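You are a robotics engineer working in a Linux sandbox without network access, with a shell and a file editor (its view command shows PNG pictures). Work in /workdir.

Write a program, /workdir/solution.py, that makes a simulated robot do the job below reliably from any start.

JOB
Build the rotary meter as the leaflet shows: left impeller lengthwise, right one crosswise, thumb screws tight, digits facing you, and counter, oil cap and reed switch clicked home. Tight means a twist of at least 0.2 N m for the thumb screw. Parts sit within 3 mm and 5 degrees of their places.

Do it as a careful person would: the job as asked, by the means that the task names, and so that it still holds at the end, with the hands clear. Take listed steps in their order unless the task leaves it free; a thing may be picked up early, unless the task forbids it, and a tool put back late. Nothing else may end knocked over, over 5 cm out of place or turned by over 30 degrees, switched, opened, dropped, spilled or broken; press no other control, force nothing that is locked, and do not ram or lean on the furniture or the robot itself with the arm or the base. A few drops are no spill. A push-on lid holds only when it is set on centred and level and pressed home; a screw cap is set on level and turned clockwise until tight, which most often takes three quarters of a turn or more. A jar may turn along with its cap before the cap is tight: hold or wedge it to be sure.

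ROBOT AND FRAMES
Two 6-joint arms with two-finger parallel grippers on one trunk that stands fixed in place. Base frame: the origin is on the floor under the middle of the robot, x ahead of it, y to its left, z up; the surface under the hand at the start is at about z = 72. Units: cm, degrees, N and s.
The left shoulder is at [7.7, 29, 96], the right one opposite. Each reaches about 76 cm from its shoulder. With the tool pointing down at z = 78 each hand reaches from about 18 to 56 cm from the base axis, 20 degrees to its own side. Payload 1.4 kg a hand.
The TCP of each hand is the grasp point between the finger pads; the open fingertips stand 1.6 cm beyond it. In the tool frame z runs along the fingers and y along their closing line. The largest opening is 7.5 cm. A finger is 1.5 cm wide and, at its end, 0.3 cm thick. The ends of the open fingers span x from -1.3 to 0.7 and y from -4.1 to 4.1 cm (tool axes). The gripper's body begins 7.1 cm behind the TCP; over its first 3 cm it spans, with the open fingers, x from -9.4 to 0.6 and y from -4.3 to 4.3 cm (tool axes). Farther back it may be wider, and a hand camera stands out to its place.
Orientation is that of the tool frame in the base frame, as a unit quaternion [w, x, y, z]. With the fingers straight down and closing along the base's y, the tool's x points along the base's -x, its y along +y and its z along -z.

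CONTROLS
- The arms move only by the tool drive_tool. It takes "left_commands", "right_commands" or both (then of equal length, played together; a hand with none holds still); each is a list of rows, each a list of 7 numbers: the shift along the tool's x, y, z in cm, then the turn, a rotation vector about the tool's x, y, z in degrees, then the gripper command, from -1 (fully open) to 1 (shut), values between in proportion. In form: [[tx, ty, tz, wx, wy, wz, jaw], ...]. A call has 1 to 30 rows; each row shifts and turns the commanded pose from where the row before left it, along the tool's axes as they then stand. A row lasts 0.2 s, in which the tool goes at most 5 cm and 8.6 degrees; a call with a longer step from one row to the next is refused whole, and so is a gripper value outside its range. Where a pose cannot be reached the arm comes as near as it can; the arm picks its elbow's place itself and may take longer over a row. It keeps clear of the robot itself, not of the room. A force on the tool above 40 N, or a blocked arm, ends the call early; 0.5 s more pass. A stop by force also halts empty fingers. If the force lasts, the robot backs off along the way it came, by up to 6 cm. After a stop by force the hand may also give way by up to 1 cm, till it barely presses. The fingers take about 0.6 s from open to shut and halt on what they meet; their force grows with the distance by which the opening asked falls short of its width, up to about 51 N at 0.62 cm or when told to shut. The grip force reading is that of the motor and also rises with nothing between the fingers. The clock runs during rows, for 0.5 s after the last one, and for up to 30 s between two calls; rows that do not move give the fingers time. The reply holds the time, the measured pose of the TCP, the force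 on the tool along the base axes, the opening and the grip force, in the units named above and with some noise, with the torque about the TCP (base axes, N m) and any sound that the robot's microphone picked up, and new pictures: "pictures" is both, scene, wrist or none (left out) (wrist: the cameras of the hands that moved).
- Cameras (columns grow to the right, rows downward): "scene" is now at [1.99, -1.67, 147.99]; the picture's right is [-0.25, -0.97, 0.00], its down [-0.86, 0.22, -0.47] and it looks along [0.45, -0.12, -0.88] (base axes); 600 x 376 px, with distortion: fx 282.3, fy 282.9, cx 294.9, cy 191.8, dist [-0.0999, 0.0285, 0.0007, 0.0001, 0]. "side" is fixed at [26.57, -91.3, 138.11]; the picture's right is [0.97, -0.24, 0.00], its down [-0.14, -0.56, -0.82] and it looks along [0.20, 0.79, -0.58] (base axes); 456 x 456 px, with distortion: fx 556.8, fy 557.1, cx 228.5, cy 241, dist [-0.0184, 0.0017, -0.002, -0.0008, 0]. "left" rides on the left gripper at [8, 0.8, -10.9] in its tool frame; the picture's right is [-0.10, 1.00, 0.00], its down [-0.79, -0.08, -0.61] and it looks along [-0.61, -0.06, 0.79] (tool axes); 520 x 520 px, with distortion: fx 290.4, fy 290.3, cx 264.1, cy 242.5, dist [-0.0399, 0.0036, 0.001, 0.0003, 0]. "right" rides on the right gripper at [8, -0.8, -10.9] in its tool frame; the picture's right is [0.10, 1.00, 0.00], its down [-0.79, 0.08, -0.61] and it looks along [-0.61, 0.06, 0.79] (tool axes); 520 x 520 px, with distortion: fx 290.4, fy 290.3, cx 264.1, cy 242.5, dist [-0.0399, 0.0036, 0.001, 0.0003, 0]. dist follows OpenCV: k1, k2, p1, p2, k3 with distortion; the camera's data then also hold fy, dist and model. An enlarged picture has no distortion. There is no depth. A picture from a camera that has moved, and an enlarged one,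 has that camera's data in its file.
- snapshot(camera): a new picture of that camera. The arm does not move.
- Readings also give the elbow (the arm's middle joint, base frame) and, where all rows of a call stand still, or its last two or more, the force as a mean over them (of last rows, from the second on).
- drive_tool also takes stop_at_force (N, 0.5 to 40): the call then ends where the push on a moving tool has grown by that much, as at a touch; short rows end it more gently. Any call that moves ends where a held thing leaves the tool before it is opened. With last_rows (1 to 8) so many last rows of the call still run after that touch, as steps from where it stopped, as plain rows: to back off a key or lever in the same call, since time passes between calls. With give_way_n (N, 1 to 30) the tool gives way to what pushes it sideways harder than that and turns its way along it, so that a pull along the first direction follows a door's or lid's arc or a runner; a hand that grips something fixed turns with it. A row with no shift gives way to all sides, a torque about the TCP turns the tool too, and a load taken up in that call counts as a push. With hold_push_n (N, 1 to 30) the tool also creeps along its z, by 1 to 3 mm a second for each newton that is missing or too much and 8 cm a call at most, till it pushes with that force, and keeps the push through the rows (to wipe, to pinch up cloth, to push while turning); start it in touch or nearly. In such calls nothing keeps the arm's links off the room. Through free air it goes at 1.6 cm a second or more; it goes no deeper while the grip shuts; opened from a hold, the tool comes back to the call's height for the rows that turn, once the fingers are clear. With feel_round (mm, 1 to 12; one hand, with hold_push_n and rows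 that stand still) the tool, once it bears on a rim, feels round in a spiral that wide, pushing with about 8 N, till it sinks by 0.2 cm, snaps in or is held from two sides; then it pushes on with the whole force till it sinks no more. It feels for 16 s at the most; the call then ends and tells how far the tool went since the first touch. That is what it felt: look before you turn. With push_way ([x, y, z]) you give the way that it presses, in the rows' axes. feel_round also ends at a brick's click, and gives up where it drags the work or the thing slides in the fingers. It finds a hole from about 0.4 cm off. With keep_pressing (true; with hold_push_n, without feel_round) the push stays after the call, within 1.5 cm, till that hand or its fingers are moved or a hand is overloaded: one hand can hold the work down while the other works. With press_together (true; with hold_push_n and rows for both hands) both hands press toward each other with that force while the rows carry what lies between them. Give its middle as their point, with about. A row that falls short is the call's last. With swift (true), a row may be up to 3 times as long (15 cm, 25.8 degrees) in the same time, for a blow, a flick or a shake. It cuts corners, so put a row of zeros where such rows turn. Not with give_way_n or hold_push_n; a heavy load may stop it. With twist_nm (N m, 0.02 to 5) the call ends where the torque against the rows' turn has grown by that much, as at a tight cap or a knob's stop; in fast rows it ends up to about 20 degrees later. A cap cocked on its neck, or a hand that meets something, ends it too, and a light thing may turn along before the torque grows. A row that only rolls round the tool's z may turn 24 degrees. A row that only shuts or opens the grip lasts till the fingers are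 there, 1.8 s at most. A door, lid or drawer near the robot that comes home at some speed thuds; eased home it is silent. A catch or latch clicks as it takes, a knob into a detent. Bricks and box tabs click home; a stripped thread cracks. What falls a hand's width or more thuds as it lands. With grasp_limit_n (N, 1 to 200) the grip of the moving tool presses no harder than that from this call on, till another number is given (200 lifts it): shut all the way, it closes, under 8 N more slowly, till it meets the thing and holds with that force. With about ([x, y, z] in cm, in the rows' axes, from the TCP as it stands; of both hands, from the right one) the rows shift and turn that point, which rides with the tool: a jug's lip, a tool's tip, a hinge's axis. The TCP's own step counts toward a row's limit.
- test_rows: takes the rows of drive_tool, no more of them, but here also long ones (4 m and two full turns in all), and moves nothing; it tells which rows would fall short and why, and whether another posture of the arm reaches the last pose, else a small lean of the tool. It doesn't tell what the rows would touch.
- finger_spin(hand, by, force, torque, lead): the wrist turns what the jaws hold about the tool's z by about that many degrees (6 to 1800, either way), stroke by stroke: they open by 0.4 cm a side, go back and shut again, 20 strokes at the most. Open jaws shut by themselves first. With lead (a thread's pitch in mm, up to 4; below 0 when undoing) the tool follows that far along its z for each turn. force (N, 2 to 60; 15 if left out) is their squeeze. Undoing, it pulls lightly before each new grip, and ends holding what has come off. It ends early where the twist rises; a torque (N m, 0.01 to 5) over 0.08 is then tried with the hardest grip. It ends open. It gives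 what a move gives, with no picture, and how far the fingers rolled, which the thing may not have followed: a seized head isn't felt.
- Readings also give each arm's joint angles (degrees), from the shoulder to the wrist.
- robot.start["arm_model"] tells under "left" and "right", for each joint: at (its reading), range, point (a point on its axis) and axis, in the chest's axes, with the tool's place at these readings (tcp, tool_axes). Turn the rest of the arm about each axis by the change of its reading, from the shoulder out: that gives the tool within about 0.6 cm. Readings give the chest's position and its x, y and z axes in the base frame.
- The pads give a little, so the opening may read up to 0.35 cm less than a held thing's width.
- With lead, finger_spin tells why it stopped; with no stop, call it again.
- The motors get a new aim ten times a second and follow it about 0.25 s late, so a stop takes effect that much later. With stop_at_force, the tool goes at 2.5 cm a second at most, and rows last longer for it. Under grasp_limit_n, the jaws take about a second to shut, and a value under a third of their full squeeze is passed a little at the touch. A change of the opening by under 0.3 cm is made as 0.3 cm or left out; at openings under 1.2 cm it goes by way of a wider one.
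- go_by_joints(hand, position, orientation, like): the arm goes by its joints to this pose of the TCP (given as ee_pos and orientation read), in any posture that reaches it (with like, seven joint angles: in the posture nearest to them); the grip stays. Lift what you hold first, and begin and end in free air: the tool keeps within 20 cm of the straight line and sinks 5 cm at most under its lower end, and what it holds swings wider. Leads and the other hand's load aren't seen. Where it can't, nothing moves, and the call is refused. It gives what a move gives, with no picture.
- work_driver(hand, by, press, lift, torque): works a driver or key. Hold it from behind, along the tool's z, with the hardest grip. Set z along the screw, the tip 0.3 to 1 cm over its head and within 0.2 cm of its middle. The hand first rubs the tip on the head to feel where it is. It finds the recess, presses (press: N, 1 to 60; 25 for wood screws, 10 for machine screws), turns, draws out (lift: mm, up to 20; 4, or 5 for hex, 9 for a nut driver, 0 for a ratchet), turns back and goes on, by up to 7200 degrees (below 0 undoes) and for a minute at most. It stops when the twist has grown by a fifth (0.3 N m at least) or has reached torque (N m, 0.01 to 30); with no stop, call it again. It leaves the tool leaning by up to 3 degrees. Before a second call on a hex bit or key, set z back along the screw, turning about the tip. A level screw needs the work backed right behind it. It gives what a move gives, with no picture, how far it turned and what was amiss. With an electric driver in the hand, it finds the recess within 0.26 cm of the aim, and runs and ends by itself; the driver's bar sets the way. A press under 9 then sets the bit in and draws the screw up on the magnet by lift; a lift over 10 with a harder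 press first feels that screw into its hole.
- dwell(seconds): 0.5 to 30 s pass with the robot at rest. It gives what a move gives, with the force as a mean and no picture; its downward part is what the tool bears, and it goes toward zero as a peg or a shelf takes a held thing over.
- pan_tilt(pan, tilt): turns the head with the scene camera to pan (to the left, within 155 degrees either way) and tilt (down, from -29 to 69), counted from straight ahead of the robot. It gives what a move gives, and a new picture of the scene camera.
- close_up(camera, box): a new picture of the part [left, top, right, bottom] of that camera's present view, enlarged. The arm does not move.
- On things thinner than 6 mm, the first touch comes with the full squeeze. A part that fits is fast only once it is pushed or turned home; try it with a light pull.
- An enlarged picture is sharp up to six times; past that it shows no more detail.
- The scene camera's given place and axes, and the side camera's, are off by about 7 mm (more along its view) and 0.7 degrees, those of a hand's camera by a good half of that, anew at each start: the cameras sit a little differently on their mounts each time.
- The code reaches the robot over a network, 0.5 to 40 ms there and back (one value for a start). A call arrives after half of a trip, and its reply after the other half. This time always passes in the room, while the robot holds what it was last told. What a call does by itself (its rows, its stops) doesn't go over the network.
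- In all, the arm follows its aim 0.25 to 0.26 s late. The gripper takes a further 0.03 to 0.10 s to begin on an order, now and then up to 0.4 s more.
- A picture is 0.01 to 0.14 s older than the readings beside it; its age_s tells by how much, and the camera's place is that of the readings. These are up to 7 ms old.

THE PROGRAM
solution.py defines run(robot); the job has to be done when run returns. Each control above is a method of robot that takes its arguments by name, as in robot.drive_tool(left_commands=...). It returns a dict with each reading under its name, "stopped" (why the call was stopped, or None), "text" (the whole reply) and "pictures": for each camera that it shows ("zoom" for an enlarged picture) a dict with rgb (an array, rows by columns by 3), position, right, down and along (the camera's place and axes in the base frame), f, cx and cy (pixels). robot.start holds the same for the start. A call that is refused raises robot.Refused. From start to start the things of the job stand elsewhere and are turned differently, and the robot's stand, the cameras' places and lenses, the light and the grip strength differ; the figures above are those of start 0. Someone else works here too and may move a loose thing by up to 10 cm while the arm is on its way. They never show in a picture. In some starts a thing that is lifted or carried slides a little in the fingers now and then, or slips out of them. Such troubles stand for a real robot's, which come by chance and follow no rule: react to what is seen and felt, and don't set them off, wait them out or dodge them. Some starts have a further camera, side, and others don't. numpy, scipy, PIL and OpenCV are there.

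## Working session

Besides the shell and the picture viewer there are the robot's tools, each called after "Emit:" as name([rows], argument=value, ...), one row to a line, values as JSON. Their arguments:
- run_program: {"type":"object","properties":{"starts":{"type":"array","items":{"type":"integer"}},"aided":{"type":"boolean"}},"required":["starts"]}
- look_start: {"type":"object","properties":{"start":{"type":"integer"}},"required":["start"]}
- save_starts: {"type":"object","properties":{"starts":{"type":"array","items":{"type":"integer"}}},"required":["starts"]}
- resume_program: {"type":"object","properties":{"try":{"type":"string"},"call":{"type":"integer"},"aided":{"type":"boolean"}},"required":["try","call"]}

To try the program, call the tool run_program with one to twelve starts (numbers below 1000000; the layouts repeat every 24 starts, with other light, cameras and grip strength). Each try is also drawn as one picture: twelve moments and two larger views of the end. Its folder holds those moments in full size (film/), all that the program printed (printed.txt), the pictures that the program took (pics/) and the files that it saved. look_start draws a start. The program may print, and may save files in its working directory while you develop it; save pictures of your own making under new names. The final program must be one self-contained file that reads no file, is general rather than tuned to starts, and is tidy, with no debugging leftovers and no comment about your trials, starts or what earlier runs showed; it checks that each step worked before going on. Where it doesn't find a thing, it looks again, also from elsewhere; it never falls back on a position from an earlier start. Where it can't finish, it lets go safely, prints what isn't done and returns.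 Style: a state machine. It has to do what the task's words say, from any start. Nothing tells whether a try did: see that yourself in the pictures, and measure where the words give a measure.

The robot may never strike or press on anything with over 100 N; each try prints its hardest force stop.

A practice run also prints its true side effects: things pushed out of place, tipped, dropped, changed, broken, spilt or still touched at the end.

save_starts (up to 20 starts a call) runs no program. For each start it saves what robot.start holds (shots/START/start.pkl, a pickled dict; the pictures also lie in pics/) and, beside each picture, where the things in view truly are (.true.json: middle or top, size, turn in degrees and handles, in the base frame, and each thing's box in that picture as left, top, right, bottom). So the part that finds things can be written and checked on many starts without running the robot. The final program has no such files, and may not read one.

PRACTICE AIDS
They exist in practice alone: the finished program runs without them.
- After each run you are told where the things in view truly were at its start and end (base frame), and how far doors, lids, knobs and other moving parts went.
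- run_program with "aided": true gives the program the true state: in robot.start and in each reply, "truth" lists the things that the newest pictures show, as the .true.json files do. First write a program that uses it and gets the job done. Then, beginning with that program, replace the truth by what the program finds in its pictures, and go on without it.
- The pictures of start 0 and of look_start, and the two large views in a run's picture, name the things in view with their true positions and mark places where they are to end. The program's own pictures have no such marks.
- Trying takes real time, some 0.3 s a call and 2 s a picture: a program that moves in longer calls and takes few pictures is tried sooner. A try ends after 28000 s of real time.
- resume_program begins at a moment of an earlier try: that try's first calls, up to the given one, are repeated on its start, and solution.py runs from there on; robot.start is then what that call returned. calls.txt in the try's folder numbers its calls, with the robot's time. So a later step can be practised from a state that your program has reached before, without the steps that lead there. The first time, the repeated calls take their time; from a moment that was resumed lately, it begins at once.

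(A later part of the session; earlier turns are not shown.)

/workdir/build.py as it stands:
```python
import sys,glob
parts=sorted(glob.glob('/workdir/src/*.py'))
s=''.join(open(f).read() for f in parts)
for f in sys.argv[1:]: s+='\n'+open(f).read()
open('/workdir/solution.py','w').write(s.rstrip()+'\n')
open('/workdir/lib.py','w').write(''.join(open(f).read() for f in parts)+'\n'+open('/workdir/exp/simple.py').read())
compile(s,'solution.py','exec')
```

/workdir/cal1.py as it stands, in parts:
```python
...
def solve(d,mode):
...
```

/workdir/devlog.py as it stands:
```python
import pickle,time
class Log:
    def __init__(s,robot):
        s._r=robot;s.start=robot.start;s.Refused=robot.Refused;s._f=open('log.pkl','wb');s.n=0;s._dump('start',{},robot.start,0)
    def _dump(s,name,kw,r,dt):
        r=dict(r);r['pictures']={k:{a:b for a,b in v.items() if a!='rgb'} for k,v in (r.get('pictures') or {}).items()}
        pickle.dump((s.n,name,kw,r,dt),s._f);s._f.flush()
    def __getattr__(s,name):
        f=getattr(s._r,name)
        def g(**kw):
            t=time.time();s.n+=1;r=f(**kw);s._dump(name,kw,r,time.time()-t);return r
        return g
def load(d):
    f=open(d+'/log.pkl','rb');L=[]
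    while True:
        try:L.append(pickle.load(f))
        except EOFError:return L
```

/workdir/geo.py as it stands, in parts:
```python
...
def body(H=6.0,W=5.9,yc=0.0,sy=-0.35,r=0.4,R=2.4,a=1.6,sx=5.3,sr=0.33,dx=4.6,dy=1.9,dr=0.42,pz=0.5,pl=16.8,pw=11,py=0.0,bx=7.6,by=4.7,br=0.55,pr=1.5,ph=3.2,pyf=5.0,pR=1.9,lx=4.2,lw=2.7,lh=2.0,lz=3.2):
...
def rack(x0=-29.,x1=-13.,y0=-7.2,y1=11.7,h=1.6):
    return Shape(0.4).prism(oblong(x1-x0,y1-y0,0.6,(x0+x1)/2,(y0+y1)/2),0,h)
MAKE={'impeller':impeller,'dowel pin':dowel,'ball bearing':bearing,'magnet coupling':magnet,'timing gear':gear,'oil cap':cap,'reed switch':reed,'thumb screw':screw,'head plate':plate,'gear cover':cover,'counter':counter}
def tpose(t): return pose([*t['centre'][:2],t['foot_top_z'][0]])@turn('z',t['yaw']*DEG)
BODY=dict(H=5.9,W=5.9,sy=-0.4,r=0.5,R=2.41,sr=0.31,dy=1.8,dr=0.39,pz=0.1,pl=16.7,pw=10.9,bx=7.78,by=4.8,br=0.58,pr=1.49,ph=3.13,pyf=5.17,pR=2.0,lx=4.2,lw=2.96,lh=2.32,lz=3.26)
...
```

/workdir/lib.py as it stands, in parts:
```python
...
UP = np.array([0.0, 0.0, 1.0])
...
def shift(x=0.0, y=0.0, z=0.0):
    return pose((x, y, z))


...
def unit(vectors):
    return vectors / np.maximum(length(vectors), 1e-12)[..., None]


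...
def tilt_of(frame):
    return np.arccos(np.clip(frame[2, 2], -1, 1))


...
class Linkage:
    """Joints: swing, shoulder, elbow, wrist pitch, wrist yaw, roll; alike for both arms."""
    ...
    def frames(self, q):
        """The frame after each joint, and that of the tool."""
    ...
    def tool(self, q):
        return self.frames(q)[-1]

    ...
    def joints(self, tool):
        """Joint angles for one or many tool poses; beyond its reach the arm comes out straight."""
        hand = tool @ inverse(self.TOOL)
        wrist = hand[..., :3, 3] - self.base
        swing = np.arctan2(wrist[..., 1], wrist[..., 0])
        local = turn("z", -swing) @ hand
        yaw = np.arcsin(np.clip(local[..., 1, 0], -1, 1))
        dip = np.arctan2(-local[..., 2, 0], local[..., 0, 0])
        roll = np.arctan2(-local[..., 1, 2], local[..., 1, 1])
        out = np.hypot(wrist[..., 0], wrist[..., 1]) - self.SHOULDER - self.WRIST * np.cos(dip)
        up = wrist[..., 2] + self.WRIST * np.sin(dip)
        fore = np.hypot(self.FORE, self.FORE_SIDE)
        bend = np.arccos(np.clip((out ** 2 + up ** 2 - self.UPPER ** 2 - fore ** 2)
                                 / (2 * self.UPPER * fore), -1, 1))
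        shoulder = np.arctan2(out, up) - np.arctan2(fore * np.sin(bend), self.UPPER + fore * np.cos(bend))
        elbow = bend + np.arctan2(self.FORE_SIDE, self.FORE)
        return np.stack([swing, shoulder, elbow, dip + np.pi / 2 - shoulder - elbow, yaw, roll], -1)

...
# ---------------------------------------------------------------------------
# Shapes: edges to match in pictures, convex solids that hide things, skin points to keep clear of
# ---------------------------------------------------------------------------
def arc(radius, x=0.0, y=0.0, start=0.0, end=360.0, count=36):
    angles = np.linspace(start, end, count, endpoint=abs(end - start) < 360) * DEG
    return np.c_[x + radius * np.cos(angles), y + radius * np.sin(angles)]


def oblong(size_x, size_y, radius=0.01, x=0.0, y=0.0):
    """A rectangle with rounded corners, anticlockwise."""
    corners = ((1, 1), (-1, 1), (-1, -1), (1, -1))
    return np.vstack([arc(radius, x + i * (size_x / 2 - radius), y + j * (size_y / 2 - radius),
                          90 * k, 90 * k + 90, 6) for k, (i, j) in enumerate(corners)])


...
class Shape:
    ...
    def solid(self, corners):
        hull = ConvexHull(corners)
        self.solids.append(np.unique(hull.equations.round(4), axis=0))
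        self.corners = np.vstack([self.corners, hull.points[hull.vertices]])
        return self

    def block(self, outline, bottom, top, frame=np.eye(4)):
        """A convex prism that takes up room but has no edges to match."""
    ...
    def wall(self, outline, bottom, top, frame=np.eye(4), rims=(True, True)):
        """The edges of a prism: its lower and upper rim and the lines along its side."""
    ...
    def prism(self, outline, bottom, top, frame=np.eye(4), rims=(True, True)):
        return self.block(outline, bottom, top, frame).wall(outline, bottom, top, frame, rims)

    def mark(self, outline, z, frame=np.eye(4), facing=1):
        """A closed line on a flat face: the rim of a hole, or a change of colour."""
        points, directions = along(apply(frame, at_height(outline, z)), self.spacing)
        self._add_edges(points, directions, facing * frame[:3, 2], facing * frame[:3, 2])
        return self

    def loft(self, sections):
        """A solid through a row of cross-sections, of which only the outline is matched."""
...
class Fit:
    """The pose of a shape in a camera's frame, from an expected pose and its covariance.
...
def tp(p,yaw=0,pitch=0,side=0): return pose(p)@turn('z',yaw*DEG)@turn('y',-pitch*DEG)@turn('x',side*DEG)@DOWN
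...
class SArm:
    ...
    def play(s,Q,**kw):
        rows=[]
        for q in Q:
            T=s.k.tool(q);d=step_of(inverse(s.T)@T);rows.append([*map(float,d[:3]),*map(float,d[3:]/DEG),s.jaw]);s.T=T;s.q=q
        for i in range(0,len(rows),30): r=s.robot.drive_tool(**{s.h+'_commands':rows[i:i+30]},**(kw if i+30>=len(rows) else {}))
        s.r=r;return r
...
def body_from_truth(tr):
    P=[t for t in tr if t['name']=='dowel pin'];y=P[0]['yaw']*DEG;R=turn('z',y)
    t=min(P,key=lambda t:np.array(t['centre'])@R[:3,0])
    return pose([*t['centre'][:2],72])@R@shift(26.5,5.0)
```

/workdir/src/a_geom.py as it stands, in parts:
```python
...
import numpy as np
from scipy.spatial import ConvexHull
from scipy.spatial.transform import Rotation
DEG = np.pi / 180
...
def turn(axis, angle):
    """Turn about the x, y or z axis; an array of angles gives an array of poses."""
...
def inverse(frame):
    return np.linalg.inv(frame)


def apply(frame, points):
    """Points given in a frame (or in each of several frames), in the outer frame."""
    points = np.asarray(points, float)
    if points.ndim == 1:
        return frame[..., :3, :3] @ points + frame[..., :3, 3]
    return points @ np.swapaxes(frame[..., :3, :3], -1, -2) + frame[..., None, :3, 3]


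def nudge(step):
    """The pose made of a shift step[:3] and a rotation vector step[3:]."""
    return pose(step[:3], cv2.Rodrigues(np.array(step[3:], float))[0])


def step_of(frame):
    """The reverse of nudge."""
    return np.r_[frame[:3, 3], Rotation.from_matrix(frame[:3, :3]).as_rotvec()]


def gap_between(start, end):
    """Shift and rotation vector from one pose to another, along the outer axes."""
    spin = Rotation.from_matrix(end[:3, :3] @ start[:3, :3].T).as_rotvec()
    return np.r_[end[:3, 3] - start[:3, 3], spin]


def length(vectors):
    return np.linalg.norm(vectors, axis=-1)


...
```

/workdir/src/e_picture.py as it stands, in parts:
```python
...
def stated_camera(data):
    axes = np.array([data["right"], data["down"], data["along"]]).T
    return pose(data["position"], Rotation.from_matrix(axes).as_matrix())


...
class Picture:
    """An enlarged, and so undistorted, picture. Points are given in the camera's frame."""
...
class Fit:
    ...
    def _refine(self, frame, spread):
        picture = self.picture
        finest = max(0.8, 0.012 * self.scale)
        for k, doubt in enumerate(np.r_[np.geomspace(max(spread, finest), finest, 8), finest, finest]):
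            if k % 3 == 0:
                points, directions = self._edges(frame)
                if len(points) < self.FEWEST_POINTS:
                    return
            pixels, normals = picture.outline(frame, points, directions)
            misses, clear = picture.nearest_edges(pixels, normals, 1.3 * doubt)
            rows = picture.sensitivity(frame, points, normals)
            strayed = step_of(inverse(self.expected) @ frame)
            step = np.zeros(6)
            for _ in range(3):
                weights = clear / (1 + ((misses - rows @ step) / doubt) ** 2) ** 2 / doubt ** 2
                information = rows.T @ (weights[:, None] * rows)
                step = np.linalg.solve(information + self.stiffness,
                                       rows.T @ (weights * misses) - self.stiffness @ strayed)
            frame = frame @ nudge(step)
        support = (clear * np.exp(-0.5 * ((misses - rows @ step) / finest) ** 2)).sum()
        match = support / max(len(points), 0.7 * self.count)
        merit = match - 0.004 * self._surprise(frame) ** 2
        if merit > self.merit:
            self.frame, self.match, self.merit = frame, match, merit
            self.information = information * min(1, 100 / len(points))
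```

```bash
cd /workdir && cat > src/d_parts.py <<'E'
# ---------------------------------------------------------------------------
# The meter and the hand. A part's frame lies in the middle of its foot: x right, y back, z up.
# ---------------------------------------------------------------------------

TABLE = 72.0
FRONT = turn("x", np.pi / 2)
BODY_TOP, PLATE_TOP, COVER_TOP, RACK_TOP = 5.9, 7.3, 11.3, 1.6
CASE = oblong(12.8, 5.9, 0.5)
SHAFTS = ((-1.6, 0.0), (1.6, 0.0))
DOWEL_HOLES = ((-4.6, 1.8), (4.6, 1.8))
SCREW_HOLES = ((-5.3, -0.4), (5.3, -0.4))
BOSS, NIPPLE, REED_HOLE = (-1.6, 0.0), (2.5, 1.3), (0.0, 0.6)
TEETH = 32


class Kind:
    """A kind of part.

    grips: (width, heights, directions) where the fingers may close on it; no directions means any.
    folds: how often it looks alike in one turn about its axis; 0 for a round part.
    spins: turns about its axis to try when matching it, for details that repeat.
    """

    def __init__(self, name, shape, grips=(), folds=0, spins=(0,)):
        self.name, self.shape, self.grips, self.folds, self.spins = name, shape, grips, folds, spins
        self.height = shape.corners[:, 2].max()


def drilled(shape, z, *patterns):
    for radius, places in patterns:
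        for place in places:
            shape.mark(arc(radius, *place), z)
    return shape


def body_shape():
    shape = Shape(0.25).prism(CASE, 0.1, BODY_TOP).prism(oblong(16.7, 10.9), 0, 0.1, rims=(False, True))
    meet = np.arccos(1.6 / 2.41) / DEG
    chamber = arc(2.41, 1.6, 0, meet - 180, 180 - meet, 60)[:-1]
    shape.mark(np.vstack([chamber, -chamber]), BODY_TOP)
    drilled(shape, BODY_TOP, (0.31, SCREW_HOLES), (0.39, DOWEL_HOLES))
    drilled(shape, 0.15, (0.58, itertools.product((-7.78, 7.78), (-4.8, 4.8))))
    for x in (-4.2, 4.2):
        shape.mark(oblong(2.96, 2.32, x=x, y=3.26), 2.95, FRONT)
    port = arc(2.0, 0, 3.13)
    return shape.prism(port, -5.17, 5.17, FRONT, rims=(False, False)).mark(arc(1.49, 0, 3.13), 5.17, FRONT)


def impeller_shape():
    reach, lobe, waist = 1.18, 1.12, 0.74
    hollow = (reach ** 2 + waist ** 2 - lobe ** 2) / (2 * (lobe - waist))
    meet = np.arctan2(waist + hollow, reach) / DEG
    half = np.vstack([arc(lobe, reach, 0, meet - 180, 180 - meet, 28)[:-1],
                      arc(hollow, 0, waist + hollow, -meet, meet - 180, 9)[:-1]])
    shape = Shape(0.12).wall(np.vstack([half, -half]), 0.8, 4.8).block(oblong(2 * reach, 2 * waist), 0.8, 4.8)
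    shape.block(arc(lobe, -reach), 0.8, 4.8).block(arc(lobe, reach), 0.8, 4.8)
    return shape.prism(arc(0.39), 4.8, 9.35).mark(arc(0.24), 9.5).prism(arc(0.39), 0, 0.8, rims=(False, False))


def ring_shape(height, *radii):
    return drilled(Shape(0.1).prism(arc(1.1), 0, height), height, *((r, [(0, 0)]) for r in radii))


def gear_shape():
    angles = (np.arange(TEETH)[:, None] + [-0.4, -0.14, 0.14, 0.4]).ravel() * 2 * np.pi / TEETH
    teeth = np.tile([1.38, 1.55, 1.55, 1.38], TEETH)[:, None] * np.c_[np.cos(angles), np.sin(angles)]
    return Shape(0.08).block(arc(1.55), 0, 0.83).mark(teeth, 0.83).prism(arc(0.74), 0.83, 1.4).mark(arc(0.41), 1.4)


def plate_shape():
    return drilled(Shape().prism(CASE, 0, 1.4), 1.4, (1.13, SHAFTS), (0.33, SCREW_HOLES), (0.4, DOWEL_HOLES))


def cover_shape():
    shape = Shape().prism(CASE, 0, 4).prism(arc(0.9, *BOSS), 4, 4.8).prism(arc(0.5, *NIPPLE), 4, 4.9)
    return drilled(shape, 4, (0.33, SCREW_HOLES))


def screw_shape():
    shape = Shape(0.1).prism(arc(1.18), 6.8, 8.2).mark(arc(1.02), 8.3)
    return shape.prism(arc(0.5), 6.2, 6.8, rims=(True, False)).prism(arc(0.29), 0, 6.2, rims=(False, False))


def counter_shape():
    shape = Shape(0.15).prism(oblong(4.6, 4.0, 0.36), 0, 3.6).mark(arc(0.37, *REED_HOLE), 3.6)
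    return shape.mark(oblong(3.7, 1.4, y=2.3), 2.0, FRONT)


def reed_shape():
    shape = Shape(0.1).prism(arc(0.73), 1.4, 3.4).prism(arc(0.39), 3.4, 4.0)
    return shape.prism(arc(0.38), 0, 1.4, rims=(True, False))


def rack_shape():
    return Shape(0.4).prism(oblong(16, 18.9, 0.6, -21, 2.25), 0, RACK_TOP)


ACROSS = (0, 180)
BODY = Kind("body", body_shape(), folds=1)
RACK = Kind("rack", rack_shape(), folds=1)
IMPELLER = Kind("impeller", impeller_shape(), [(0.78, (7.0, 8.2), None)], folds=2)
DOWEL = Kind("dowel pin", Shape(0.1).prism(arc(0.4), 0, 3.45, rims=(False, True)).mark(arc(0.25), 3.6),
             [(0.8, (2.4, 2.7), None)])
PLATE = Kind("head plate", plate_shape(), [(5.9, (0.8, 1.0, 1.15), ACROSS)], folds=1)
BEARING = Kind("ball bearing", ring_shape(1.1, 0.87, 0.62, 0.41), [(2.2, (0.8, 0.95, 1.1), None)])
GEAR = Kind("timing gear", gear_shape(), [(3.1, (0.7, 0.85, 1.0), None)], spins=np.arange(3) * 2 * np.pi / TEETH / 3)
MAGNET = Kind("magnet coupling", ring_shape(1.2, 0.93, 0.62, 0.41), [(2.2, (0.8, 0.95, 1.1), None)])
COVER = Kind("gear cover", cover_shape(), [(5.9, (2.0, 3.0), ACROSS)], folds=1)
SCREW = Kind("thumb screw", screw_shape(), [(2.36, (7.45,), None)])
COUNTER = Kind("counter", counter_shape(), [(4.0, (2.0, 2.8), ACROSS), (4.6, (2.0, 2.8), (90, 270))], folds=1)
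CAP = Kind("oil cap", Shape(0.1).prism(arc(0.9), 0, 1.68).mark(arc(0.78), 1.8), [(1.8, (0.9, 1.2), None)])
REED = Kind("reed switch", reed_shape(), [(1.46, (2.4, 2.8), None)])

WIDEST = 7.5
PINCH = np.array([0.0, 0.0, 1.0])       # the point between the pads, in the tool's frame, that takes a part
FINGER = np.array([                     # cross-sections of a finger: z, back edge, inner face, outer face
    (1.6, -0.51, 0.0, 0.285), (-1.06, -2.82, 0.06, 0.77), (-2.8, -4.42, 0.2, 1.47),
    (-4.3, -6.5, 0.2, 2.1), (-5.0, -9.4, 0.2, 2.3), (-7.1, -9.4, 0.2, 2.3)])
FINGER_FRONT = 0.645


def fingers_shape(width):
    shape = Shape(0.12)
    for side in (-1, 1):
        sections = [np.array([(x, side * (width / 2 + y), z) for x, y in
                              ((FINGER_FRONT, inner), (FINGER_FRONT, outer), (back, outer), (back, inner))])
                    for z, back, inner, outer in FINGER]
        shape.loft(sections[:3]).solid(np.vstack(sections[2:]))
    return shape


def hand_distance(points, width):
    """About how far points in the tool's frame lie from the fingers, and from the rest of the hand."""
    x, y, z = np.moveaxis(points, -1, 0)
    depth, back, _, outer = FINGER[::-1].T
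    aside = abs(y) - width / 2
    fingers = np.maximum.reduce([x - FINGER_FRONT, 0.75 * (np.interp(z, depth, back) - x), z - depth[-1],
                                 depth[0] - z, -aside, aside - np.interp(z, depth, outer)])
    rails = np.maximum.reduce([abs(x + 4.4) - 5.0, abs(y) - 4.3, abs(z + 8.0) - 1.2])
    motor = np.maximum(np.hypot(x + 4.4, y) - 2.9, z + 8.0)
    camera = np.maximum.reduce([abs(x - 4.0) - 6.0, abs(y) - 2.3, abs(z + 11.2) - 2.0])
    return fingers, np.minimum.reduce([rails, motor, camera])


def hand_corners(width):
    """The outermost points of the fingertips, and of the rest of the hand, in the tool's frame."""
    fingers = [(x, side * (width / 2 + outer), z) for z, back, _, outer in FINGER
               for x in (FINGER_FRONT, back) for side in (-1, 1)]
    rest = [*itertools.product((-9.4, 0.6), (-4.3, 4.3), (-7.0,)),
            *itertools.product((8.0,), (-2.3, 2.3), (-9.2,)), *itertools.product((10.0,), (-2.3, 2.3), (-11.2,))]
    return np.array(fingers[:4]), np.array(fingers[4:] + rest)


E
cat > src/f_belief.py <<'E'
# ---------------------------------------------------------------------------
# What is believed about arms, cameras and things: one Kalman filter over a tree of frames
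# ---------------------------------------------------------------------------

def adjoint(frame):
    """Carries a small shift and turn from a frame's own axes to the outer ones."""
    result = np.zeros((6, 6))
    result[:3, :3] = result[3:, 3:] = frame[:3, :3]
    result[:3, 3:] = np.cross(frame[:3, 3], frame[:3, :3].T).T
    return result


def doubt(shifts, degrees, axes=np.eye(3)):
    """A covariance from standard deviations of shift and turn along the rows of axes."""
    rows = np.kron(np.eye(2), axes) * np.r_[np.broadcast_to(shifts, 3), np.broadcast_to(degrees, 3) * DEG][:, None]
    return rows.T @ rows


class Belief:
    def __init__(self):
        self.covariance = np.zeros((0, 0))
        self.corrections = []

    def add(self, covariance, correct):
        """Takes in six more unknowns; correct is called with each change of them."""
        size = len(self.covariance)
        self.covariance = block_diag(self.covariance, covariance)
        self.corrections.append(correct)
        return slice(size, size + 6)

    def reset(self, slot, covariance, kept=0.0):
        self.covariance[slot] *= kept
        self.covariance[:, slot] *= kept
        self.covariance[slot, slot] += (1 - kept ** 2) * covariance

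    def learn(self, rows, prior, step, information):
        """Updates by a fit that began with the covariance prior and moved by step."""
        spread = self.covariance @ rows.T
        change = spread @ np.linalg.solve(prior, step)
        self.covariance -= spread @ np.linalg.solve(np.eye(6) + information @ prior, information) @ spread.T
        self.covariance = (self.covariance + self.covariance.T) / 2
        for correct, part in zip(self.corrections, change.reshape(-1, 6)):
            correct(part)


class Node:
    """An uncertain frame that rides on a parent: another node, an arm, or with None the robot's base."""

    def __init__(self, belief, frame, covariance, parent=None):
        self.belief, self.frame, self.parent = belief, frame, parent
        self.slot = belief.add(covariance, self._correct)

    def _correct(self, step):
        self.frame = self.frame @ nudge(step)

    @property
    def pose(self):
        return self.parent.pose @ self.frame if self.parent else self.frame

    def jacobian(self):
        rows = self.parent.jacobian() if self.parent else np.zeros((6, len(self.belief.covariance)))
        rows[:, self.slot] += adjoint(self.pose)
        return rows

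    def jacobian_from(self, other):
        """How this frame, as seen from another, moves along its own axes with each unknown."""
        return adjoint(inverse(self.pose)) @ (self.jacobian() - (other.jacobian() if other else 0))

    def put(self, frame, covariance, parent=None):
        self.frame, self.parent = frame, parent
        self.belief.reset(self.slot, covariance)

    def loosen(self, covariance):
        self.belief.covariance[self.slot, self.slot] += covariance

    def hand_to(self, parent):
        """Changes the parent, and keeps the pose and all that is known about it."""
        change = np.eye(len(self.belief.covariance))
        change[self.slot] = self.jacobian_from(parent)
        self.belief.covariance = change @ self.belief.covariance @ change.T
        self.frame, self.parent = (inverse(parent.pose) @ self.pose if parent else self.pose), parent


class Thing(Node):
    def __init__(self, belief, kind):
        super().__init__(belief, np.eye(4), doubt(1, 1))
        self.kind, self.shape = kind, kind.shape
        self.found = self.built = False

    @property
    def middle(self):
        return apply(self.pose, (self.shape.corners.min(0) + self.shape.corners.max(0)) / 2)


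class Camera(Node):
    SHARPEST = 6.0

    def __init__(self, robot, name, belief, frame, covariance, parent):
        super().__init__(belief, frame, covariance, parent)
        data = robot.start["pictures"][name]
        self.robot, self.name = robot, name
        self.size = np.array(data["rgb"].shape[1::-1], float)
        self.lens = np.array([[data["f"], 0, data["cx"]], [0, data.get("fy", data["f"]), data["cy"]], [0, 0, 1]])
        self.distortion = np.array(data.get("dist", np.zeros(5)), float)

    def pixels(self, points):
        """Where points of the base frame lie in the camera's full view."""
        seen = apply(inverse(self.pose), points)
        seen[:, 2] = np.maximum(seen[:, 2], length(seen[:, :2]) / 1.6)
        return cv2.projectPoints(seen, np.zeros(3), np.zeros(3), self.lens, self.distortion)[0][:, 0]

    def enlarged(self, middle, zoom):
        half = self.size / 2 / np.clip(zoom, 1.02, self.SHARPEST)
        middle = np.clip(middle, half + 0.5, self.size - 1.5 - half)
        box = np.r_[middle - half, middle + half].tolist()
        return self.robot.close_up(camera=self.name, box=box)["pictures"]["zoom"]

    def picture_of(self, points, margin):
        """An enlarged picture that just holds some points, with a margin in cm."""
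        pixels = np.clip(self.pixels(points), 0, self.size)
        border = margin * self.lens[0, 0] / length(points.mean(0) - self.pose[:3, 3])
        zoom = (self.size / (np.ptp(pixels, axis=0) + 2 * border)).min()
        picture = Picture(self.enlarged((pixels.min(0) + pixels.max(0)) / 2, zoom))
        self.parent.note_camera(picture.stated)
        return picture


E
cat > src/g_arm.py <<'E'
# ---------------------------------------------------------------------------
# Driving an arm whose joints trail their aims by a band of friction
# ---------------------------------------------------------------------------

def eased(count):
    """Shares of a way, from just after 0 to 1, with a soft start and end."""
    return (1 - np.cos(np.linspace(0, np.pi, int(count) + 2)[1:])) / 2


def between(start, end, shares):
    gap = gap_between(start, end)
    return np.array([pose(start[:3, 3] + share * gap[:3], nudge(share * gap)[:3, :3] @ start[:3, :3])
                     for share in shares])


class Arm:
    """q holds the joints as the motors read them; pose is where the tool is believed truly to be."""

    HALF_BAND = np.array([0.42, 1.75, 1.3, 1.0, 1.0, 0.8]) * DEG
    SAG = np.array([0.0, -0.3, -0.15, 0.0, 0.0, 0.0]) * DEG
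    PLAY = np.diag((np.array([0.12, 0.1, 0.1, 0.2, 0.2, 0.2]) * DEG) ** 2)
    JERK = np.array([0.08, 0.1, 0.1, 0.08, 0.08, 0.1]) * DEG
    CHOICES = np.array(list(itertools.product((False, True), repeat=6)))[1:]
    ROW_SHIFT, ROW_TURN, MOST_ROWS = 4.9, 8.4 * DEG, 30

    def __init__(self, robot, side, belief):
        self.robot, self.side, self.belief = robot, side, belief
        self.linkage = Linkage(robot.start, side)
        self.reply = robot.start
        self.command = self._read_tool()
        self.q = self.linkage.joints(self.command)
        self.aim = self.q.copy()
        self.lag = np.array([self.SAG - self.HALF_BAND, self.SAG + self.HALF_BAND])
        self.forward = np.zeros(6, int)
        self.jaw = -1.0
        self.offsets, self.play = np.zeros(6), np.zeros(6)
        self.offset_slot = belief.add(np.eye(6) * (1.6 * DEG) ** 2, self.offsets.__iadd__)
        self.play_slot = belief.add(self.PLAY, self.play.__iadd__)
        self.stated_mount = inverse(self.command) @ stated_camera(robot.start["pictures"][side])
        self.camera = Camera(robot, side, belief, self.stated_mount, doubt((0.3, 0.3, 0.45), 0.4), self)
        self.held = None

    def reading(self, name):
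        return self.reply[f"{self.side}_{name}"]

    def _read_tool(self):
        rotation = Rotation.from_quat(np.roll(self.reading("orientation"), -1))
        return pose(self.reading("ee_pos"), rotation.as_matrix())

    @property
    def width(self):
        return self.reading("width")

    @property
    def joints(self):
        return self.q + self.offsets + self.play

    @property
    def pose(self):
        return self.linkage.tool(self.joints)

    def jacobian(self):
        rows = np.zeros((6, len(self.belief.covariance)))
        rows[:, self.offset_slot] = rows[:, self.play_slot] = self.linkage.jacobian(
            self.joints, inverse(self.pose)[:3, 3])
        return rows

    def _note_joints(self, q):
        kept = np.exp(-np.sqrt(abs(q - self.q).max() / (40 * DEG)))
        if abs(q - self.q).max() > 0.15 * DEG:
            self.belief.reset(self.play_slot, self.PLAY, kept)
            self.play *= kept
        self.q = q

    def note_camera(self, stated):
        self._note_joints(self.linkage.joints(stated @ inverse(self.stated_mount)))

    def note(self, reply):
        self.reply = reply
        self._note_joints(self.linkage.joints(self._read_tool()))

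    def send(self, aims, **options):
        """Commands a row of joint aims. Tells whether all of them were played."""
        rows = []
        for aim in aims:
            goal = self.linkage.tool(aim)
            gap = gap_between(self.command, goal)
            parts = 1 + int(max(length(gap[:3]) / self.ROW_SHIFT, length(gap[3:]) / self.ROW_TURN))
            for place in between(self.command, goal, np.arange(1, parts + 1) / parts):
                step = step_of(inverse(self.command) @ place)
                rows.append(np.r_[step[:3], step[3:] / DEG, self.jaw].tolist())
                self.command = place
            self.aim = np.array(aim)
        for first in range(0, len(rows), self.MOST_ROWS):
            commands = {f"{self.side}_commands": rows[first:first + self.MOST_ROWS]}
            self.note(self.robot.drive_tool(**commands, **options))
            if self.reply["stopped"]:
                self.command, self.aim = self._read_tool(), self.q.copy()
                return False
        return True

    def anchor(self):
        """In free air: makes sure of the commanded pose, which a stopped call leaves unknown."""
        self.aim = np.clip(self.q, self.linkage.LOW, self.linkage.HIGH)
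        self.command = self.linkage.tool(self.aim)
        quaternion = np.roll(Rotation.from_matrix(self.command[:3, :3]).as_quat(), 1)
        self.note(self.robot.go_by_joints(hand=self.side, position=self.command[:3, 3].tolist(),
                                          orientation=quaternion.tolist()))

    def follow(self, path, rest=1, free=True, **options):
        """Takes the joints along a path, each led by its lag; in free air, learns the lags anew."""
        path = np.asarray(path) - self.offsets - self.play
        start, reached, aim, aims = self.q, self.q, self.aim, []
        joints, asked = np.arange(6), np.zeros(6, bool)
        for q in path:
            moves = abs(q - reached) > 0.04 * DEG
            self.forward = np.where(moves, q > reached, self.forward)
            aim = np.where(moves, q + self.lag[self.forward, joints], aim)
            reached, asked = np.where(moves, q, reached), asked | moves
            aims.append(aim)
        done = self.send(aims + [aim] * rest, **options)
        if done and free:
            change = np.where(asked, self.aim - self.q - self.lag[self.forward, joints], 0)
            self.lag[self.forward, joints] += np.where(abs(self.q - start) < 8 * DEG, 1, 0.4) * change
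            self.lag[0] = np.clip(self.lag[0], self.SAG - 1.9 * self.HALF_BAND, self.SAG - 0.3 * self.HALF_BAND)
            self.lag[1] = np.clip(self.lag[1], self.SAG + 0.3 * self.HALF_BAND, self.SAG + 1.9 * self.HALF_BAND)
        return done

    def glide(self, goal, speed, **options):
        """Goes straight to a pose, at a mean speed in cm/s."""
        gap = gap_between(self.pose, goal)
        seconds = max(length(gap[:3]), 12 * length(gap[3:])) / speed
        return self.follow(self.linkage.joints(between(self.pose, goal, eased(seconds / 0.2))), **options)

    def settle(self, goal, point=PINCH, sideways=0.05, upward=0.1, degrees=1.0, tries=8):
        """Trims the pose with as few joints as will do, till a point of the tool is within bounds."""
        weights = 1 / np.array([sideways, sideways, upward, *[degrees * DEG] * 3])
        for attempt in range(tries + 1):
            miss = weights * gap_between(self.pose @ pose(point), goal @ pose(point))
            if max(length(miss[:2]), abs(miss[2]), length(miss[3:])) < 1:
                return True
            if attempt < tries:
                self.follow([self.joints + self._trim(weights[:, None] * self.linkage.jacobian(self.joints, point),
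                                                      miss)], rest=2)
        return False

    def _trim(self, rows, miss):
        """The joint step that leaves the least miss, counting the jerk with which each joint breaks loose."""
        used = rows * self.CHOICES[:, None, :]
        steps = np.linalg.solve(used.transpose(0, 2, 1) @ used + np.eye(6) / (5 * DEG) ** 2,
                                (miss @ used)[..., None])[..., 0]
        jerks = np.where((steps > 0) == self.forward, 1, 1.6) * self.JERK * length(rows.T) * self.CHOICES
        left = miss - steps @ rows.T
        return steps[np.argmin((left ** 2).sum(1) + (jerks ** 2).sum(1))]

    def open_to(self, width):
        """Sets the opening that the next rows will ask for."""
        self.jaw = float(1 - 2 * np.clip(width / WIDEST, 0, 1))

    def pause(self, rows, **options):
        return self.send([self.aim] * rows, **options)


E
sed -i 's/^from scipy.spatial import ConvexHull/from scipy.linalg import block_diag\nfrom scipy.spatial import ConvexHull/' src/a_geom.py
sed -i 's/for k, doubt in enumerate/for k, blur in enumerate/; s/1\.3 \* doubt/1.3 * blur/; s|/ doubt) \*\* 2) \*\* 2 / doubt \*\* 2|/ blur) ** 2) ** 2 / blur ** 2|' src/e_picture.py; grep -n "doubt\|blur" src/e_picture.py
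```

```text
157:        """Poses to refine, found by sliding the outline over the picture, with their doubt in pixels."""
178:        for k, blur in enumerate(np.r_[np.geomspace(max(spread, finest), finest, 8), finest, finest]):
184:            misses, clear = picture.nearest_edges(pixels, normals, 1.3 * blur)
189:                weights = clear / (1 + ((misses - rows @ step) / blur) ** 2) ** 2 / blur ** 2
```

```bash
cd /workdir && python3 - <<'E'
s=open('src/b_kin.py').read()
s=s.replace('''beyond its reach the arm comes out straight."""''','''what is too far is met in height only."""''')
s=s.replace('''        bend = np.arccos(np.clip((out''','''        least_bend = self.LOW[2] - 1e-4 - np.arctan2(self.FORE_SIDE, self.FORE)
        longest = self.UPPER ** 2 + fore ** 2 + 2 * self.UPPER * fore * np.cos(least_bend)
        out = np.minimum(out, np.sqrt(np.maximum(longest - up ** 2, 0)))
        bend = np.arccos(np.clip((out''')
open('src/b_kin.py','w').write(s)
E
cat > src/h_plan.py <<'E'
# ---------------------------------------------------------------------------
# Planning: which hand takes a part how, and by what way it goes
# ---------------------------------------------------------------------------

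DOWN = pose(rotation=np.diag([-1.0, 1.0, -1.0]))
YAWS = np.arange(0, 360, 10)
PITCHES = np.arange(-135, 136, 7.5)
ROOM = 0.6      # between an open finger and the part


class Grasps:
    """All ways to hold a kind of part: one row for each grip, height and pitch, one column for each yaw."""

    def __init__(self, kind):
        frames, self.widths, costs = [], [], []
        for width, heights, directions in kind.grips:
            for (rank, height), pitch in itertools.product(enumerate(heights), PITCHES):
                row = shift(z=height) @ turn("z", YAWS * DEG) @ turn("y", -pitch * DEG) @ DOWN @ pose(-PINCH)
                skin = apply(inverse(row), kind.shape.skin[::3])
                fingers, rest = hand_distance(skin, width)
                fits = (np.where(abs(skin[..., 1]) > width / 2 + 0.1, fingers, 1).min(1) > 0.3) & (rest.min(1) > 0.8)
                fits &= np.isin(YAWS, directions or YAWS)
                frames.append(row)
                self.widths.append(width)
                costs.append(np.where(fits, 0.25 * rank + ((pitch - 8) / 35) ** 2, np.inf))
        self.frames, self.widths, self.costs = np.array(frames), np.array(self.widths), np.array(costs)
        self.period = len(YAWS) // kind.folds if kind.folds else 1


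@functools.cache
def grasps_of(kind):
    return Grasps(kind)


def opening_for(width):
    return min(width + 2 * ROOM, WIDEST)


class Clutter:
    """What stands on the table, as points of its skin."""

    CELL, CORNER, CELLS = 0.5, np.array([-40.0, -100.0]), (300, 400)

    def __init__(self, points):
        self.points = points
        self.heights = np.full(self.CELLS, TABLE, np.float32)
        np.maximum.at(self.heights, self._cells(points), points[:, 2])
        self.heights = cv2.dilate(self.heights, cv2.getStructuringElement(cv2.MORPH_ELLIPSE, (11, 11)))

    def _cells(self, points):
        cells = np.clip((points[..., :2] - self.CORNER) / self.CELL, 0, np.subtract(self.CELLS, 1)).astype(int)
        return cells[..., 0], cells[..., 1]

    def height_near(self, points):
        return self.heights[self._cells(points)]

    def clearances(self, tools, opening):
        """For each tool pose, the room round the fingers and round the rest of the hand."""
        away = self.points - tools[:, :3, 3].mean(0)
        near = self.points[length(away[:, :2]) < 17]
        tips, rest = (apply(tools, corners)[..., 2].min(1) - TABLE for corners in hand_corners(opening))
        for rise in (0.0, 2.5):
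            distances = hand_distance(apply(inverse(tools), near - rise * UP).astype(np.float32), opening)
            tips, rest = (np.minimum(room, gaps.min(1, initial=9)) for room, gaps in zip((tips, rest), distances))
            near = near[near[:, 2] > tools[:, 2, 3].min()]
        return tips, rest

    def grasp_costs(self, arm, kind, frame, rise, wanted=True):
        """The cost of each grasp of a part at a frame, to which it goes straight down from rise above."""
        grasps = grasps_of(kind)
        tools = frame @ grasps.frames
        margin = np.minimum(*(arm.linkage.margin(arm.linkage.joints(shift(z=z) @ tools)) for z in (0, rise)))
        costs = np.where((margin > 0) & (tools[..., 2, 2] < -0.2) & wanted,
                         grasps.costs / 2 + 1.5 * np.exp(-abs(margin) / (10 * DEG)), np.inf)
        for row in np.flatnonzero(np.isfinite(costs).any(1)):
            open_ = np.isfinite(costs[row])
            tips, rest = self.clearances(tools[row, open_], opening_for(grasps.widths[row]))
            costs[row, open_] += np.where((tips > 0.08) & (rest > 0.7),
                                          3 * np.exp(-abs(tips) / 0.1) + 4 * np.exp(-abs(rest) / 0.7), np.inf)
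        return costs

    def route(self, arm, goal, clearance=2.0):
        """Joints from where the arm is to the goal's, raised over whatever lies between."""
        linkage = arm.linkage
        tools = linkage.tool(np.linspace(arm.joints, goal, 60))
        points = np.vstack([*hand_corners(arm.width), *hand_corners(WIDEST * (1 - arm.jaw) / 2)])
        if arm.held:
            points = np.vstack([points, apply(arm.held.frame, arm.held.shape.skin[::5])])
        swept = apply(tools, points)
        level = tools[:, 2, 3] + np.maximum((self.height_near(swept) + clearance - swept[..., 2]).max(1), 0)
        level = maximum_filter1d(level, 15)
        raised = tools.copy()
        raised[:, 2, 3] = np.minimum(np.maximum.accumulate(level), np.maximum.accumulate(level[::-1])[::-1])
        return timed(linkage, linkage.joints(np.array([tools[0], *raised, tools[-1]])), 14 if arm.held else 19)


def timed(linkage, path, speed):
    """Rows along a path of joints, with a soft start and end; speed is in cm/s."""
    tools = linkage.tool(path)
    gaps = np.array([gap_between(a, b) for a, b in zip(tools, tools[1:])])
    run = np.r_[0, np.cumsum(np.maximum(length(gaps[:, :3]), 25 * length(gaps[:, 3:])))]
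    steps = np.convolve(np.ones(1 + int(run[-1] / (0.2 * speed))), (1, 3, 3, 2, 0.7))
    marks = np.cumsum(steps) / steps.sum() * run[-1]
    return np.array([np.interp(marks, run, angles) for angles in path.T]).T


E
cat > exp/cell0.py <<'E'
import pickle
OUT=open('out.txt','w',buffering=1);FITS=open('fits.pkl','wb')
np.set_printoptions(precision=2,suppress=True,linewidth=220)
def say(*a): print(*a,file=OUT)
class Head:
    def __init__(s,belief,stated): s.belief=belief;s.pose=stated
    def jacobian(s): return np.zeros((6,len(s.belief.covariance)))
    def note_camera(s,st): s.pose=st
def tpose(t): return pose([*t['centre'][:2],t['foot_top_z'][0]])@turn('z',t['yaw']*DEG)
KINDS=[IMPELLER,IMPELLER,DOWEL,DOWEL,PLATE,BEARING,BEARING,GEAR,GEAR,MAGNET,COVER,SCREW,SCREW,COUNTER,CAP,REED]
class Cell:
    def __init__(s,robot):
        s.robot=robot;s.belief=b=Belief();s.arms=[Arm(robot,h,b) for h in('left','right')]
        s.head=Head(b,stated_camera(robot.start['pictures']['scene']));s.scene=Camera(robot,'scene',b,np.eye(4),doubt((.5,.5,.9),.5),s.head)
        s.body=Thing(b,BODY);s.rack=Thing(b,RACK);s.parts=[Thing(b,k) for k in KINDS]
        for a in s.arms:
            a.fingers=Thing(b,Kind('fingers',fingers_shape(7.5)));a.fingers.put(np.eye(4),doubt(.01,.05),a)
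    def things(s): return [t for t in(s.body,s.rack,*s.parts) if t.found]
    def clutter(s,*skip): return Clutter(np.vstack([apply(t.pose,t.shape.skin) for t in s.things() if t not in skip and not isinstance(t.parent,Arm)]))
    def parkq(s,a): return np.array([-60*a.linkage.mirror,-15,110,70,0,0])*DEG
    def park(s,a): a.follow(s.clutter().route(a,s.parkq(a)),rest=0,free=False)
    def travel(s,a,T): return a.follow(s.clutter().route(a,a.linkage.joints(T)),rest=2)
    def match(s,cam,pic,t,least=.4):
        rows=t.jacobian_from(cam);view=inverse(cam.pose);exp=view@t.pose
        sight=apply(inverse(t.pose),t.middle)-inverse(exp)[:3,3]
        floor=doubt(.012,.15);floor[:3,:3]+=np.outer(sight,sight)*.004**2
        prior=rows@s.belief.covariance@rows.T+floor
        scr=[o for o in s.things()+[a.fingers for a in s.arms] if o is not t and length(np.cross(o.middle-t.middle,unit(t.middle-cam.pose[:3,3])))<(length(np.ptp(o.shape.corners,axis=0))+length(np.ptp(t.shape.corners,axis=0)))/2]
        f=Fit(pic,t.shape,exp,prior,[(o.shape,view@o.pose) for o in scr],t.kind.spins)
        ok=f.match>least and f.surprise<7;st=step_of(inverse(exp)@f.frame)
        g=gap_between(t.pose,cam.pose@f.frame)/[1,1,1,DEG,DEG,DEG]
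        say('   #%d %s %s m%.2f n%d s%.1f'%(s.robot.n,cam.name,t.kind.name,f.match,f.count,f.surprise),g,'' if ok else 'REJ')
        pickle.dump(dict(n=s.robot.n,cam=cam.name,name=t.kind.name,exp=exp,frame=f.frame,prior=prior,match=f.match,scr=[(o.kind.name,view@o.pose,o.parent.width if o.kind.name=='fingers' else 0) for o in scr],w=t.parent.width if isinstance(t.parent,Arm) else None),FITS);FITS.flush()
        if ok: s.belief.learn(rows,prior,st,f.information)
        return ok
    def look(s,cam,things,margin=1.,also=()):
        for a in s.arms: a.fingers.shape=fingers_shape(a.width)
        P=np.vstack([apply(t.pose,t.shape.corners[t.shape.corners[:,2]>-3]) for t in things])
        pic=cam.picture_of(P,margin)
        return [s.match(cam,pic,t) for t in(*things,*also)]
    def truth(s,t):
        c=[x for x in s.robot.last.get('truth',[]) if x['name']==t.kind.name]
        if not c: return say('   truth none')
        x=min(c,key=lambda x:length(x['centre']-t.middle));say('   TRUTH',t.kind.name,'in body',apply(inverse(s.B),x['centre']),'foot %.1f yaw %d tilt %d'%(x['foot_top_z'][0]-72,x['yaw'],x['tilt']),'belief',apply(inverse(s.body.pose),t.middle))
    def begin(s):
        r=s.robot
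        for a in s.arms: a.follow(timed(a.linkage,np.linspace(a.joints,s.parkq(a),20),20));a.anchor()
        s.B=B=body_from_truth(r.start['truth']);d=B[:3,3]-s.head.pose[:3,3]
        R=r.pan_tilt(pan=float(np.arctan2(d[1],d[0])/DEG),tilt=float(min(68,np.arctan2(-d[2],length(d[:2]))/DEG)));s.head.pose=stated_camera(R['pictures']['scene'])
        s.body.put(B,doubt((1,1,.02),(.05,.05,1)));s.rack.put(np.eye(4),doubt((.1,.1,.02),.1),s.body);s.body.found=s.rack.found=True
        for x in R['truth']:
            t=[t for t in s.parts if t.kind.name==x['name'] and not t.found]
            if t and x['tilt']<10: t[0].put(tpose(x),doubt((.5,.5,.03),(2,2,5) if t[0].kind in(SCREW,DOWEL) else (.3,.3,5)));t[0].found=True
        s.look(s.scene,[s.body],2)
        for a in s.arms:
            a.open_to(4)
            for k,(yaw,pitch) in enumerate(((-40,20),(40,10))):
                d=s.body.middle-a.linkage.base;az=np.arctan2(d[1],d[0]);rr=min(length(d[:2])-5,46)
                s.travel(a,tp([*(a.linkage.base[:2]+rr*unit(d[:2])),88],az/DEG+yaw,pitch))
                s.look(a.camera,[a.fingers],.3);s.look(a.camera,[s.body],3)
            s.park(a)
    def plan(s,t,seat,entry):
        c=s.clutter(t);G=grasps_of(t.kind);best=(np.inf,)
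        for a in s.arms:
            up=(abs(G.frames[...,2,2]+1)<.35)
            A=c.grasp_costs(a,t.kind,t.pose,1.5,up);Bc=c.grasp_costs(a,t.kind,seat,entry+.5,up&np.isfinite(A).any(1)[:,None])
            A,Bc=(x.reshape(len(x),-1,G.period) for x in(A,Bc));tot=A.min(1)+Bc.min(1);i,j=np.unravel_index(tot.argmin(),tot.shape)
            if tot[i,j]<best[0]:
                y0,y1=(x[i,:,j].argmin()*G.period+j for x in(A,Bc));best=(tot[i,j],a,G.frames[i,y0],G.widths[i],turn('z',(YAWS[y1]-YAWS[y0])*DEG))
        if np.isfinite(best[0]): say('PLAN',t.kind.name,'cost %.2f'%best[0],best[1].side,'pitch %.0f'%(180-tilt_of(best[2])/DEG),'h',apply(best[2],PINCH),best[1].linkage.joints(t.pose@best[2])/DEG,best[1].linkage.joints(seat@best[4]@best[2])/DEG)
        return best
    def st(s,a,tag,goal=None,point=PINCH):
        r=a.reply;say(' %s #%d t%.0f'%(tag,s.robot.n,r['t']),'' if goal is None else gap_between(a.pose@pose(point),goal@pose(point))/[1,1,1,DEG,DEG,DEG],'F',r.get(a.side+'_mean force',a.reading('ft_force')),'w',a.width,r['stopped'] or '',[l for l in r['text'].split('\n') if not l.startswith(('left','right','t:','chest','head'))] or '')
    def pick(s,a,t,G,w):
        for o in s.arms:
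            if o is not a and abs(o.joints-s.parkq(o)).max()>.2: s.park(o)
        goal=lambda z=0:shift(z=z)@t.pose@G
        top=apply(t.pose,t.shape.corners)[:,2].max()-apply(goal(),hand_corners(w)[0])[:,2].min()
        a.open_to(min(7.5,w+2.5));s.travel(a,goal(top+2.5));s.st(a,'view',goal(top+2.5))
        s.look(a.camera,[t],1.5)
        a.open_to(opening_for(w));a.glide(goal(top+.6),3,rest=2);s.st(a,'near',goal(top+.6));a.settle(goal(top+.6),sideways=.15,upward=.3,degrees=1.5);s.st(a,'near2',goal(top+.6))
        s.look(a.camera,[t],.8,[a.fingers])
        a.glide(goal(.1),2,rest=2);s.st(a,'down',goal());a.settle(goal(),sideways=.08,upward=.08);s.st(a,'down2',goal())
        s.look(a.camera,[t],.6)
        a.open_to(w+.1);a.pause(1);a.open_to(0);a.pause(3);s.st(a,'shut',goal())
        t.hand_to(a);a.held=t;t.loosen(doubt((.05,.15,.03),(2,1.5,3),t.frame[:3,:3]))
        a.glide(shift(z=3)@a.pose,3,rest=2);s.st(a,'lift')
        s.look(a.camera,[t],.6,[a.fingers]);s.truth(t);say('   in hand',step_of(t.frame@G)/[1,1,1,DEG,DEG,DEG])
    def align(s,a,t,seat,z,refs,tol=.05):
        goal=lambda:shift(z=z)@seat()@inverse(t.frame)
        for i in range(4):
            s.look(a.camera,refs,.5,[t] if i==0 else [])
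            e=gap_between(t.pose,shift(z=z)@seat())
            if i and length(e[:2])<tol*1.4: break
            a.settle(goal(),t.frame[:3,3],tol,.15,.7);s.st(a,'trim',goal(),t.frame[:3,3])
        s.truth(t)
    def release(s,a,t,w):
        a.open_to(max(1.7,w+.9));a.pause(3);s.st(a,'open')
        t.hand_to(s.body);a.held=None;t.loosen(doubt(.15,2));t.built=True
        a.glide(shift(z=3.5)@a.pose,3,rest=2);s.look(a.camera,[s.body,t],.5);s.truth(t)
E
cat > exp/e4.py <<'E'
def run(robot):
    robot=Log(robot);c=Cell(robot);c.begin()
    steps=[(IMPELLER,shift(-1.6,0,1.0),4.9),(IMPELLER,shift(1.6,0,1.0)@turn('z',90*DEG),4.9),(DOWEL,shift(-4.6,1.8,4.5),1.4),(DOWEL,shift(4.6,1.8,4.5),1.4),(PLATE,shift(0,0,5.9),4.6)]
    for kind,S,entry in steps:
        P=[(c.plan(t,c.body.pose@S,entry),t) for t in c.parts if t.kind is kind and t.found and not t.built]
        if not P: continue
        p,t=min(P,key=lambda p:p[0][0])
        if len(p)==1: say('NOPLAN');continue
        _,a,G,w,spin=p
        c.pick(a,t,G,w);seat=lambda:c.body.pose@S@spin;goal=lambda z:shift(z=z)@seat()@inverse(t.frame)
        c.travel(a,goal(entry+2.2));c.st(a,'hover',goal(entry+2.2),t.frame[:3,3]);c.look(a.camera,[c.body],1.,[t])
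        a.glide(goal(entry+.5),2,rest=2);c.st(a,'low',goal(entry+.5),t.frame[:3,3])
        c.align(a,t,seat,entry+.5,[c.body])
        for z in([3.3,1.3,.3,-.5] if kind is IMPELLER else [.7,-.5] if kind is DOWEL else [3.5,2.6,1.5,-.4]):
            a.glide(goal(z),1.2,rest=2,free=False);c.st(a,'in %.1f'%z,goal(z),t.frame[:3,3])
        c.look(a.camera,[c.body],.5);c.truth(t)
        a.pause(10,hold_push_n=15,feel_round=4,push_way=(-a.pose[2,:3]).tolist());c.st(a,'feel',goal(0),t.frame[:3,3])
        t.loosen(doubt(.1,1));c.look(a.camera,[c.body],.5,[t]);c.truth(t)
        c.release(a,t,w);a.glide(shift(z=3)@a.pose,5,free=False);c.st(a,'up');say('   lag',(a.aim-a.q)/DEG);a.anchor()
    c.park(a)
E
sed -i 's/s._dump(name,kw,r,time.time()-t);return r/s._dump(name,kw,r,time.time()-t);s.last=r;return r/' devlog.py
sed -i '1i import functools' src/a_geom.py
sed -i 's|spins=np.arange(3) \* 2|spins=np.arange(-1, 2) * 2|' src/d_parts.py
python3 build.py devlog.py exp/simple.py exp/cell0.py exp/e4.py
cat > /tmp/a.py <<'E'
from lib import *
import time
for k in (IMPELLER,DOWEL,PLATE,COVER,SCREW,BODY,RACK,GEAR):
    t=time.time();
    if k.grips: g=grasps_of(k);print(k.name,len(k.shape.skin),g.costs.shape,np.isfinite(g.costs).sum(),time.time()-t)
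    else: print(len(k.shape.skin))
t=time.time();fingers_shape(3);print(time.time()-t)
E
./py /tmp/a.py
```

```text
impeller 1200 (74, 36) 2071 0.04814600944519043
dowel pin 160 (74, 36) 2664 0.013310670852661133
head plate 411 (111, 36) 222 0.03226137161254883
gear cover 863 (74, 36) 140 0.03666877746582031
thumb screw 551 (37, 36) 1332 0.012009859085083008
1393
473
timing gear 485 (111, 36) 3996 0.03324007987976074
0.0035686492919921875
```

```bash
cd /workdir && sed -i 's/^from scipy.spatial import ConvexHull/from scipy.ndimage import maximum_filter1d\nfrom scipy.spatial import ConvexHull/' src/a_geom.py && python3 build.py devlog.py exp/simple.py exp/cell0.py exp/e4.py
```

```text
(no output)
```

Emit:
run_program(starts=[0], aided=true)

```text
start 0: the program ran to its end; ended at 422 s after 257 calls; force stops 0; side effects: none; picture: runs/011_start0/film.png
truly, at the start (base frame, cm): impeller middle [55.5, 15.0, 77.6], turned -65.0 degrees; dowel pin middle [41.5, 16.0, 74.2], turned -90.0 degrees; ball bearing middle [64.5, 17.8, 72.6], turned -167.0 degrees; timing gear middle [28.4, -3.6, 72.7], turned 30.0 degrees; impeller middle [55.5, 6.0, 77.6], turned -125.0 degrees; dowel pin middle [41.5, 10.5, 74.2], turned -90.0 degrees; ball bearing middle [28.6, 16.5, 72.6], turned 9.0 degrees; timing gear middle [34.8, 16.7, 72.7], turned -134.0 degrees; head plate middle [52.8, -30.2, 72.7], turned -105.0 degrees; magnet coupling middle [56.5, 0.0, 72.6], turned -107.0 degrees; gear cover middle [38.9, -30.9, 74.4], turned 86.0 degrees; thumb screw middle [48.1, 14.8, 76.6], turned -90.0 degrees; thumb screw middle [48.4, 1.4, 73.5], turned 74.0 degrees; oil cap middle [29.6, -14.9, 72.9], turned 25.0 degrees; counter middle [30.8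, -41.9, 73.8], turned -8.0 degrees; reed switch middle [40.5, 1.7, 74.0], turned -144.0 degrees
truly, at the end (base frame, cm): impeller middle [46.5, -8.9, 77.7], turned -86.0 degrees; dowel pin middle [48.3, -15.1, 78.5], turned 169.0 degrees; ball bearing middle [64.5, 17.8, 72.6], turned -167.0 degrees; timing gear middle [28.4, -3.6, 72.7], turned 30.0 degrees; impeller middle [46.5, -12.1, 77.7], turned 176.0 degrees; dowel pin middle [46.6, -8.1, 78.2], turned 71.0 degrees; ball bearing middle [28.6, 16.5, 72.6], turned 9.0 degrees; timing gear middle [34.8, 16.7, 72.7], turned -134.0 degrees; head plate middle [46.6, -10.5, 79.1], turned -92.0 degrees; magnet coupling middle [56.5, 0.0, 72.6], turned -107.0 degrees; gear cover middle [38.9, -30.9, 74.4], turned 86.0 degrees; thumb screw middle [48.1, 14.8, 76.6], turned -90.0 degrees; thumb screw middle [48.4, 1.4, 73.5], turned 74.0 degrees; oil cap middle [29.6, -14.9, 72.9], turned 25.0 degrees; counter middle [30.8, -41.9, 73.8], turned -8.0 degrees; reed switch middle [40.5, 1.7, 74.0], turned -144.0 degrees
```

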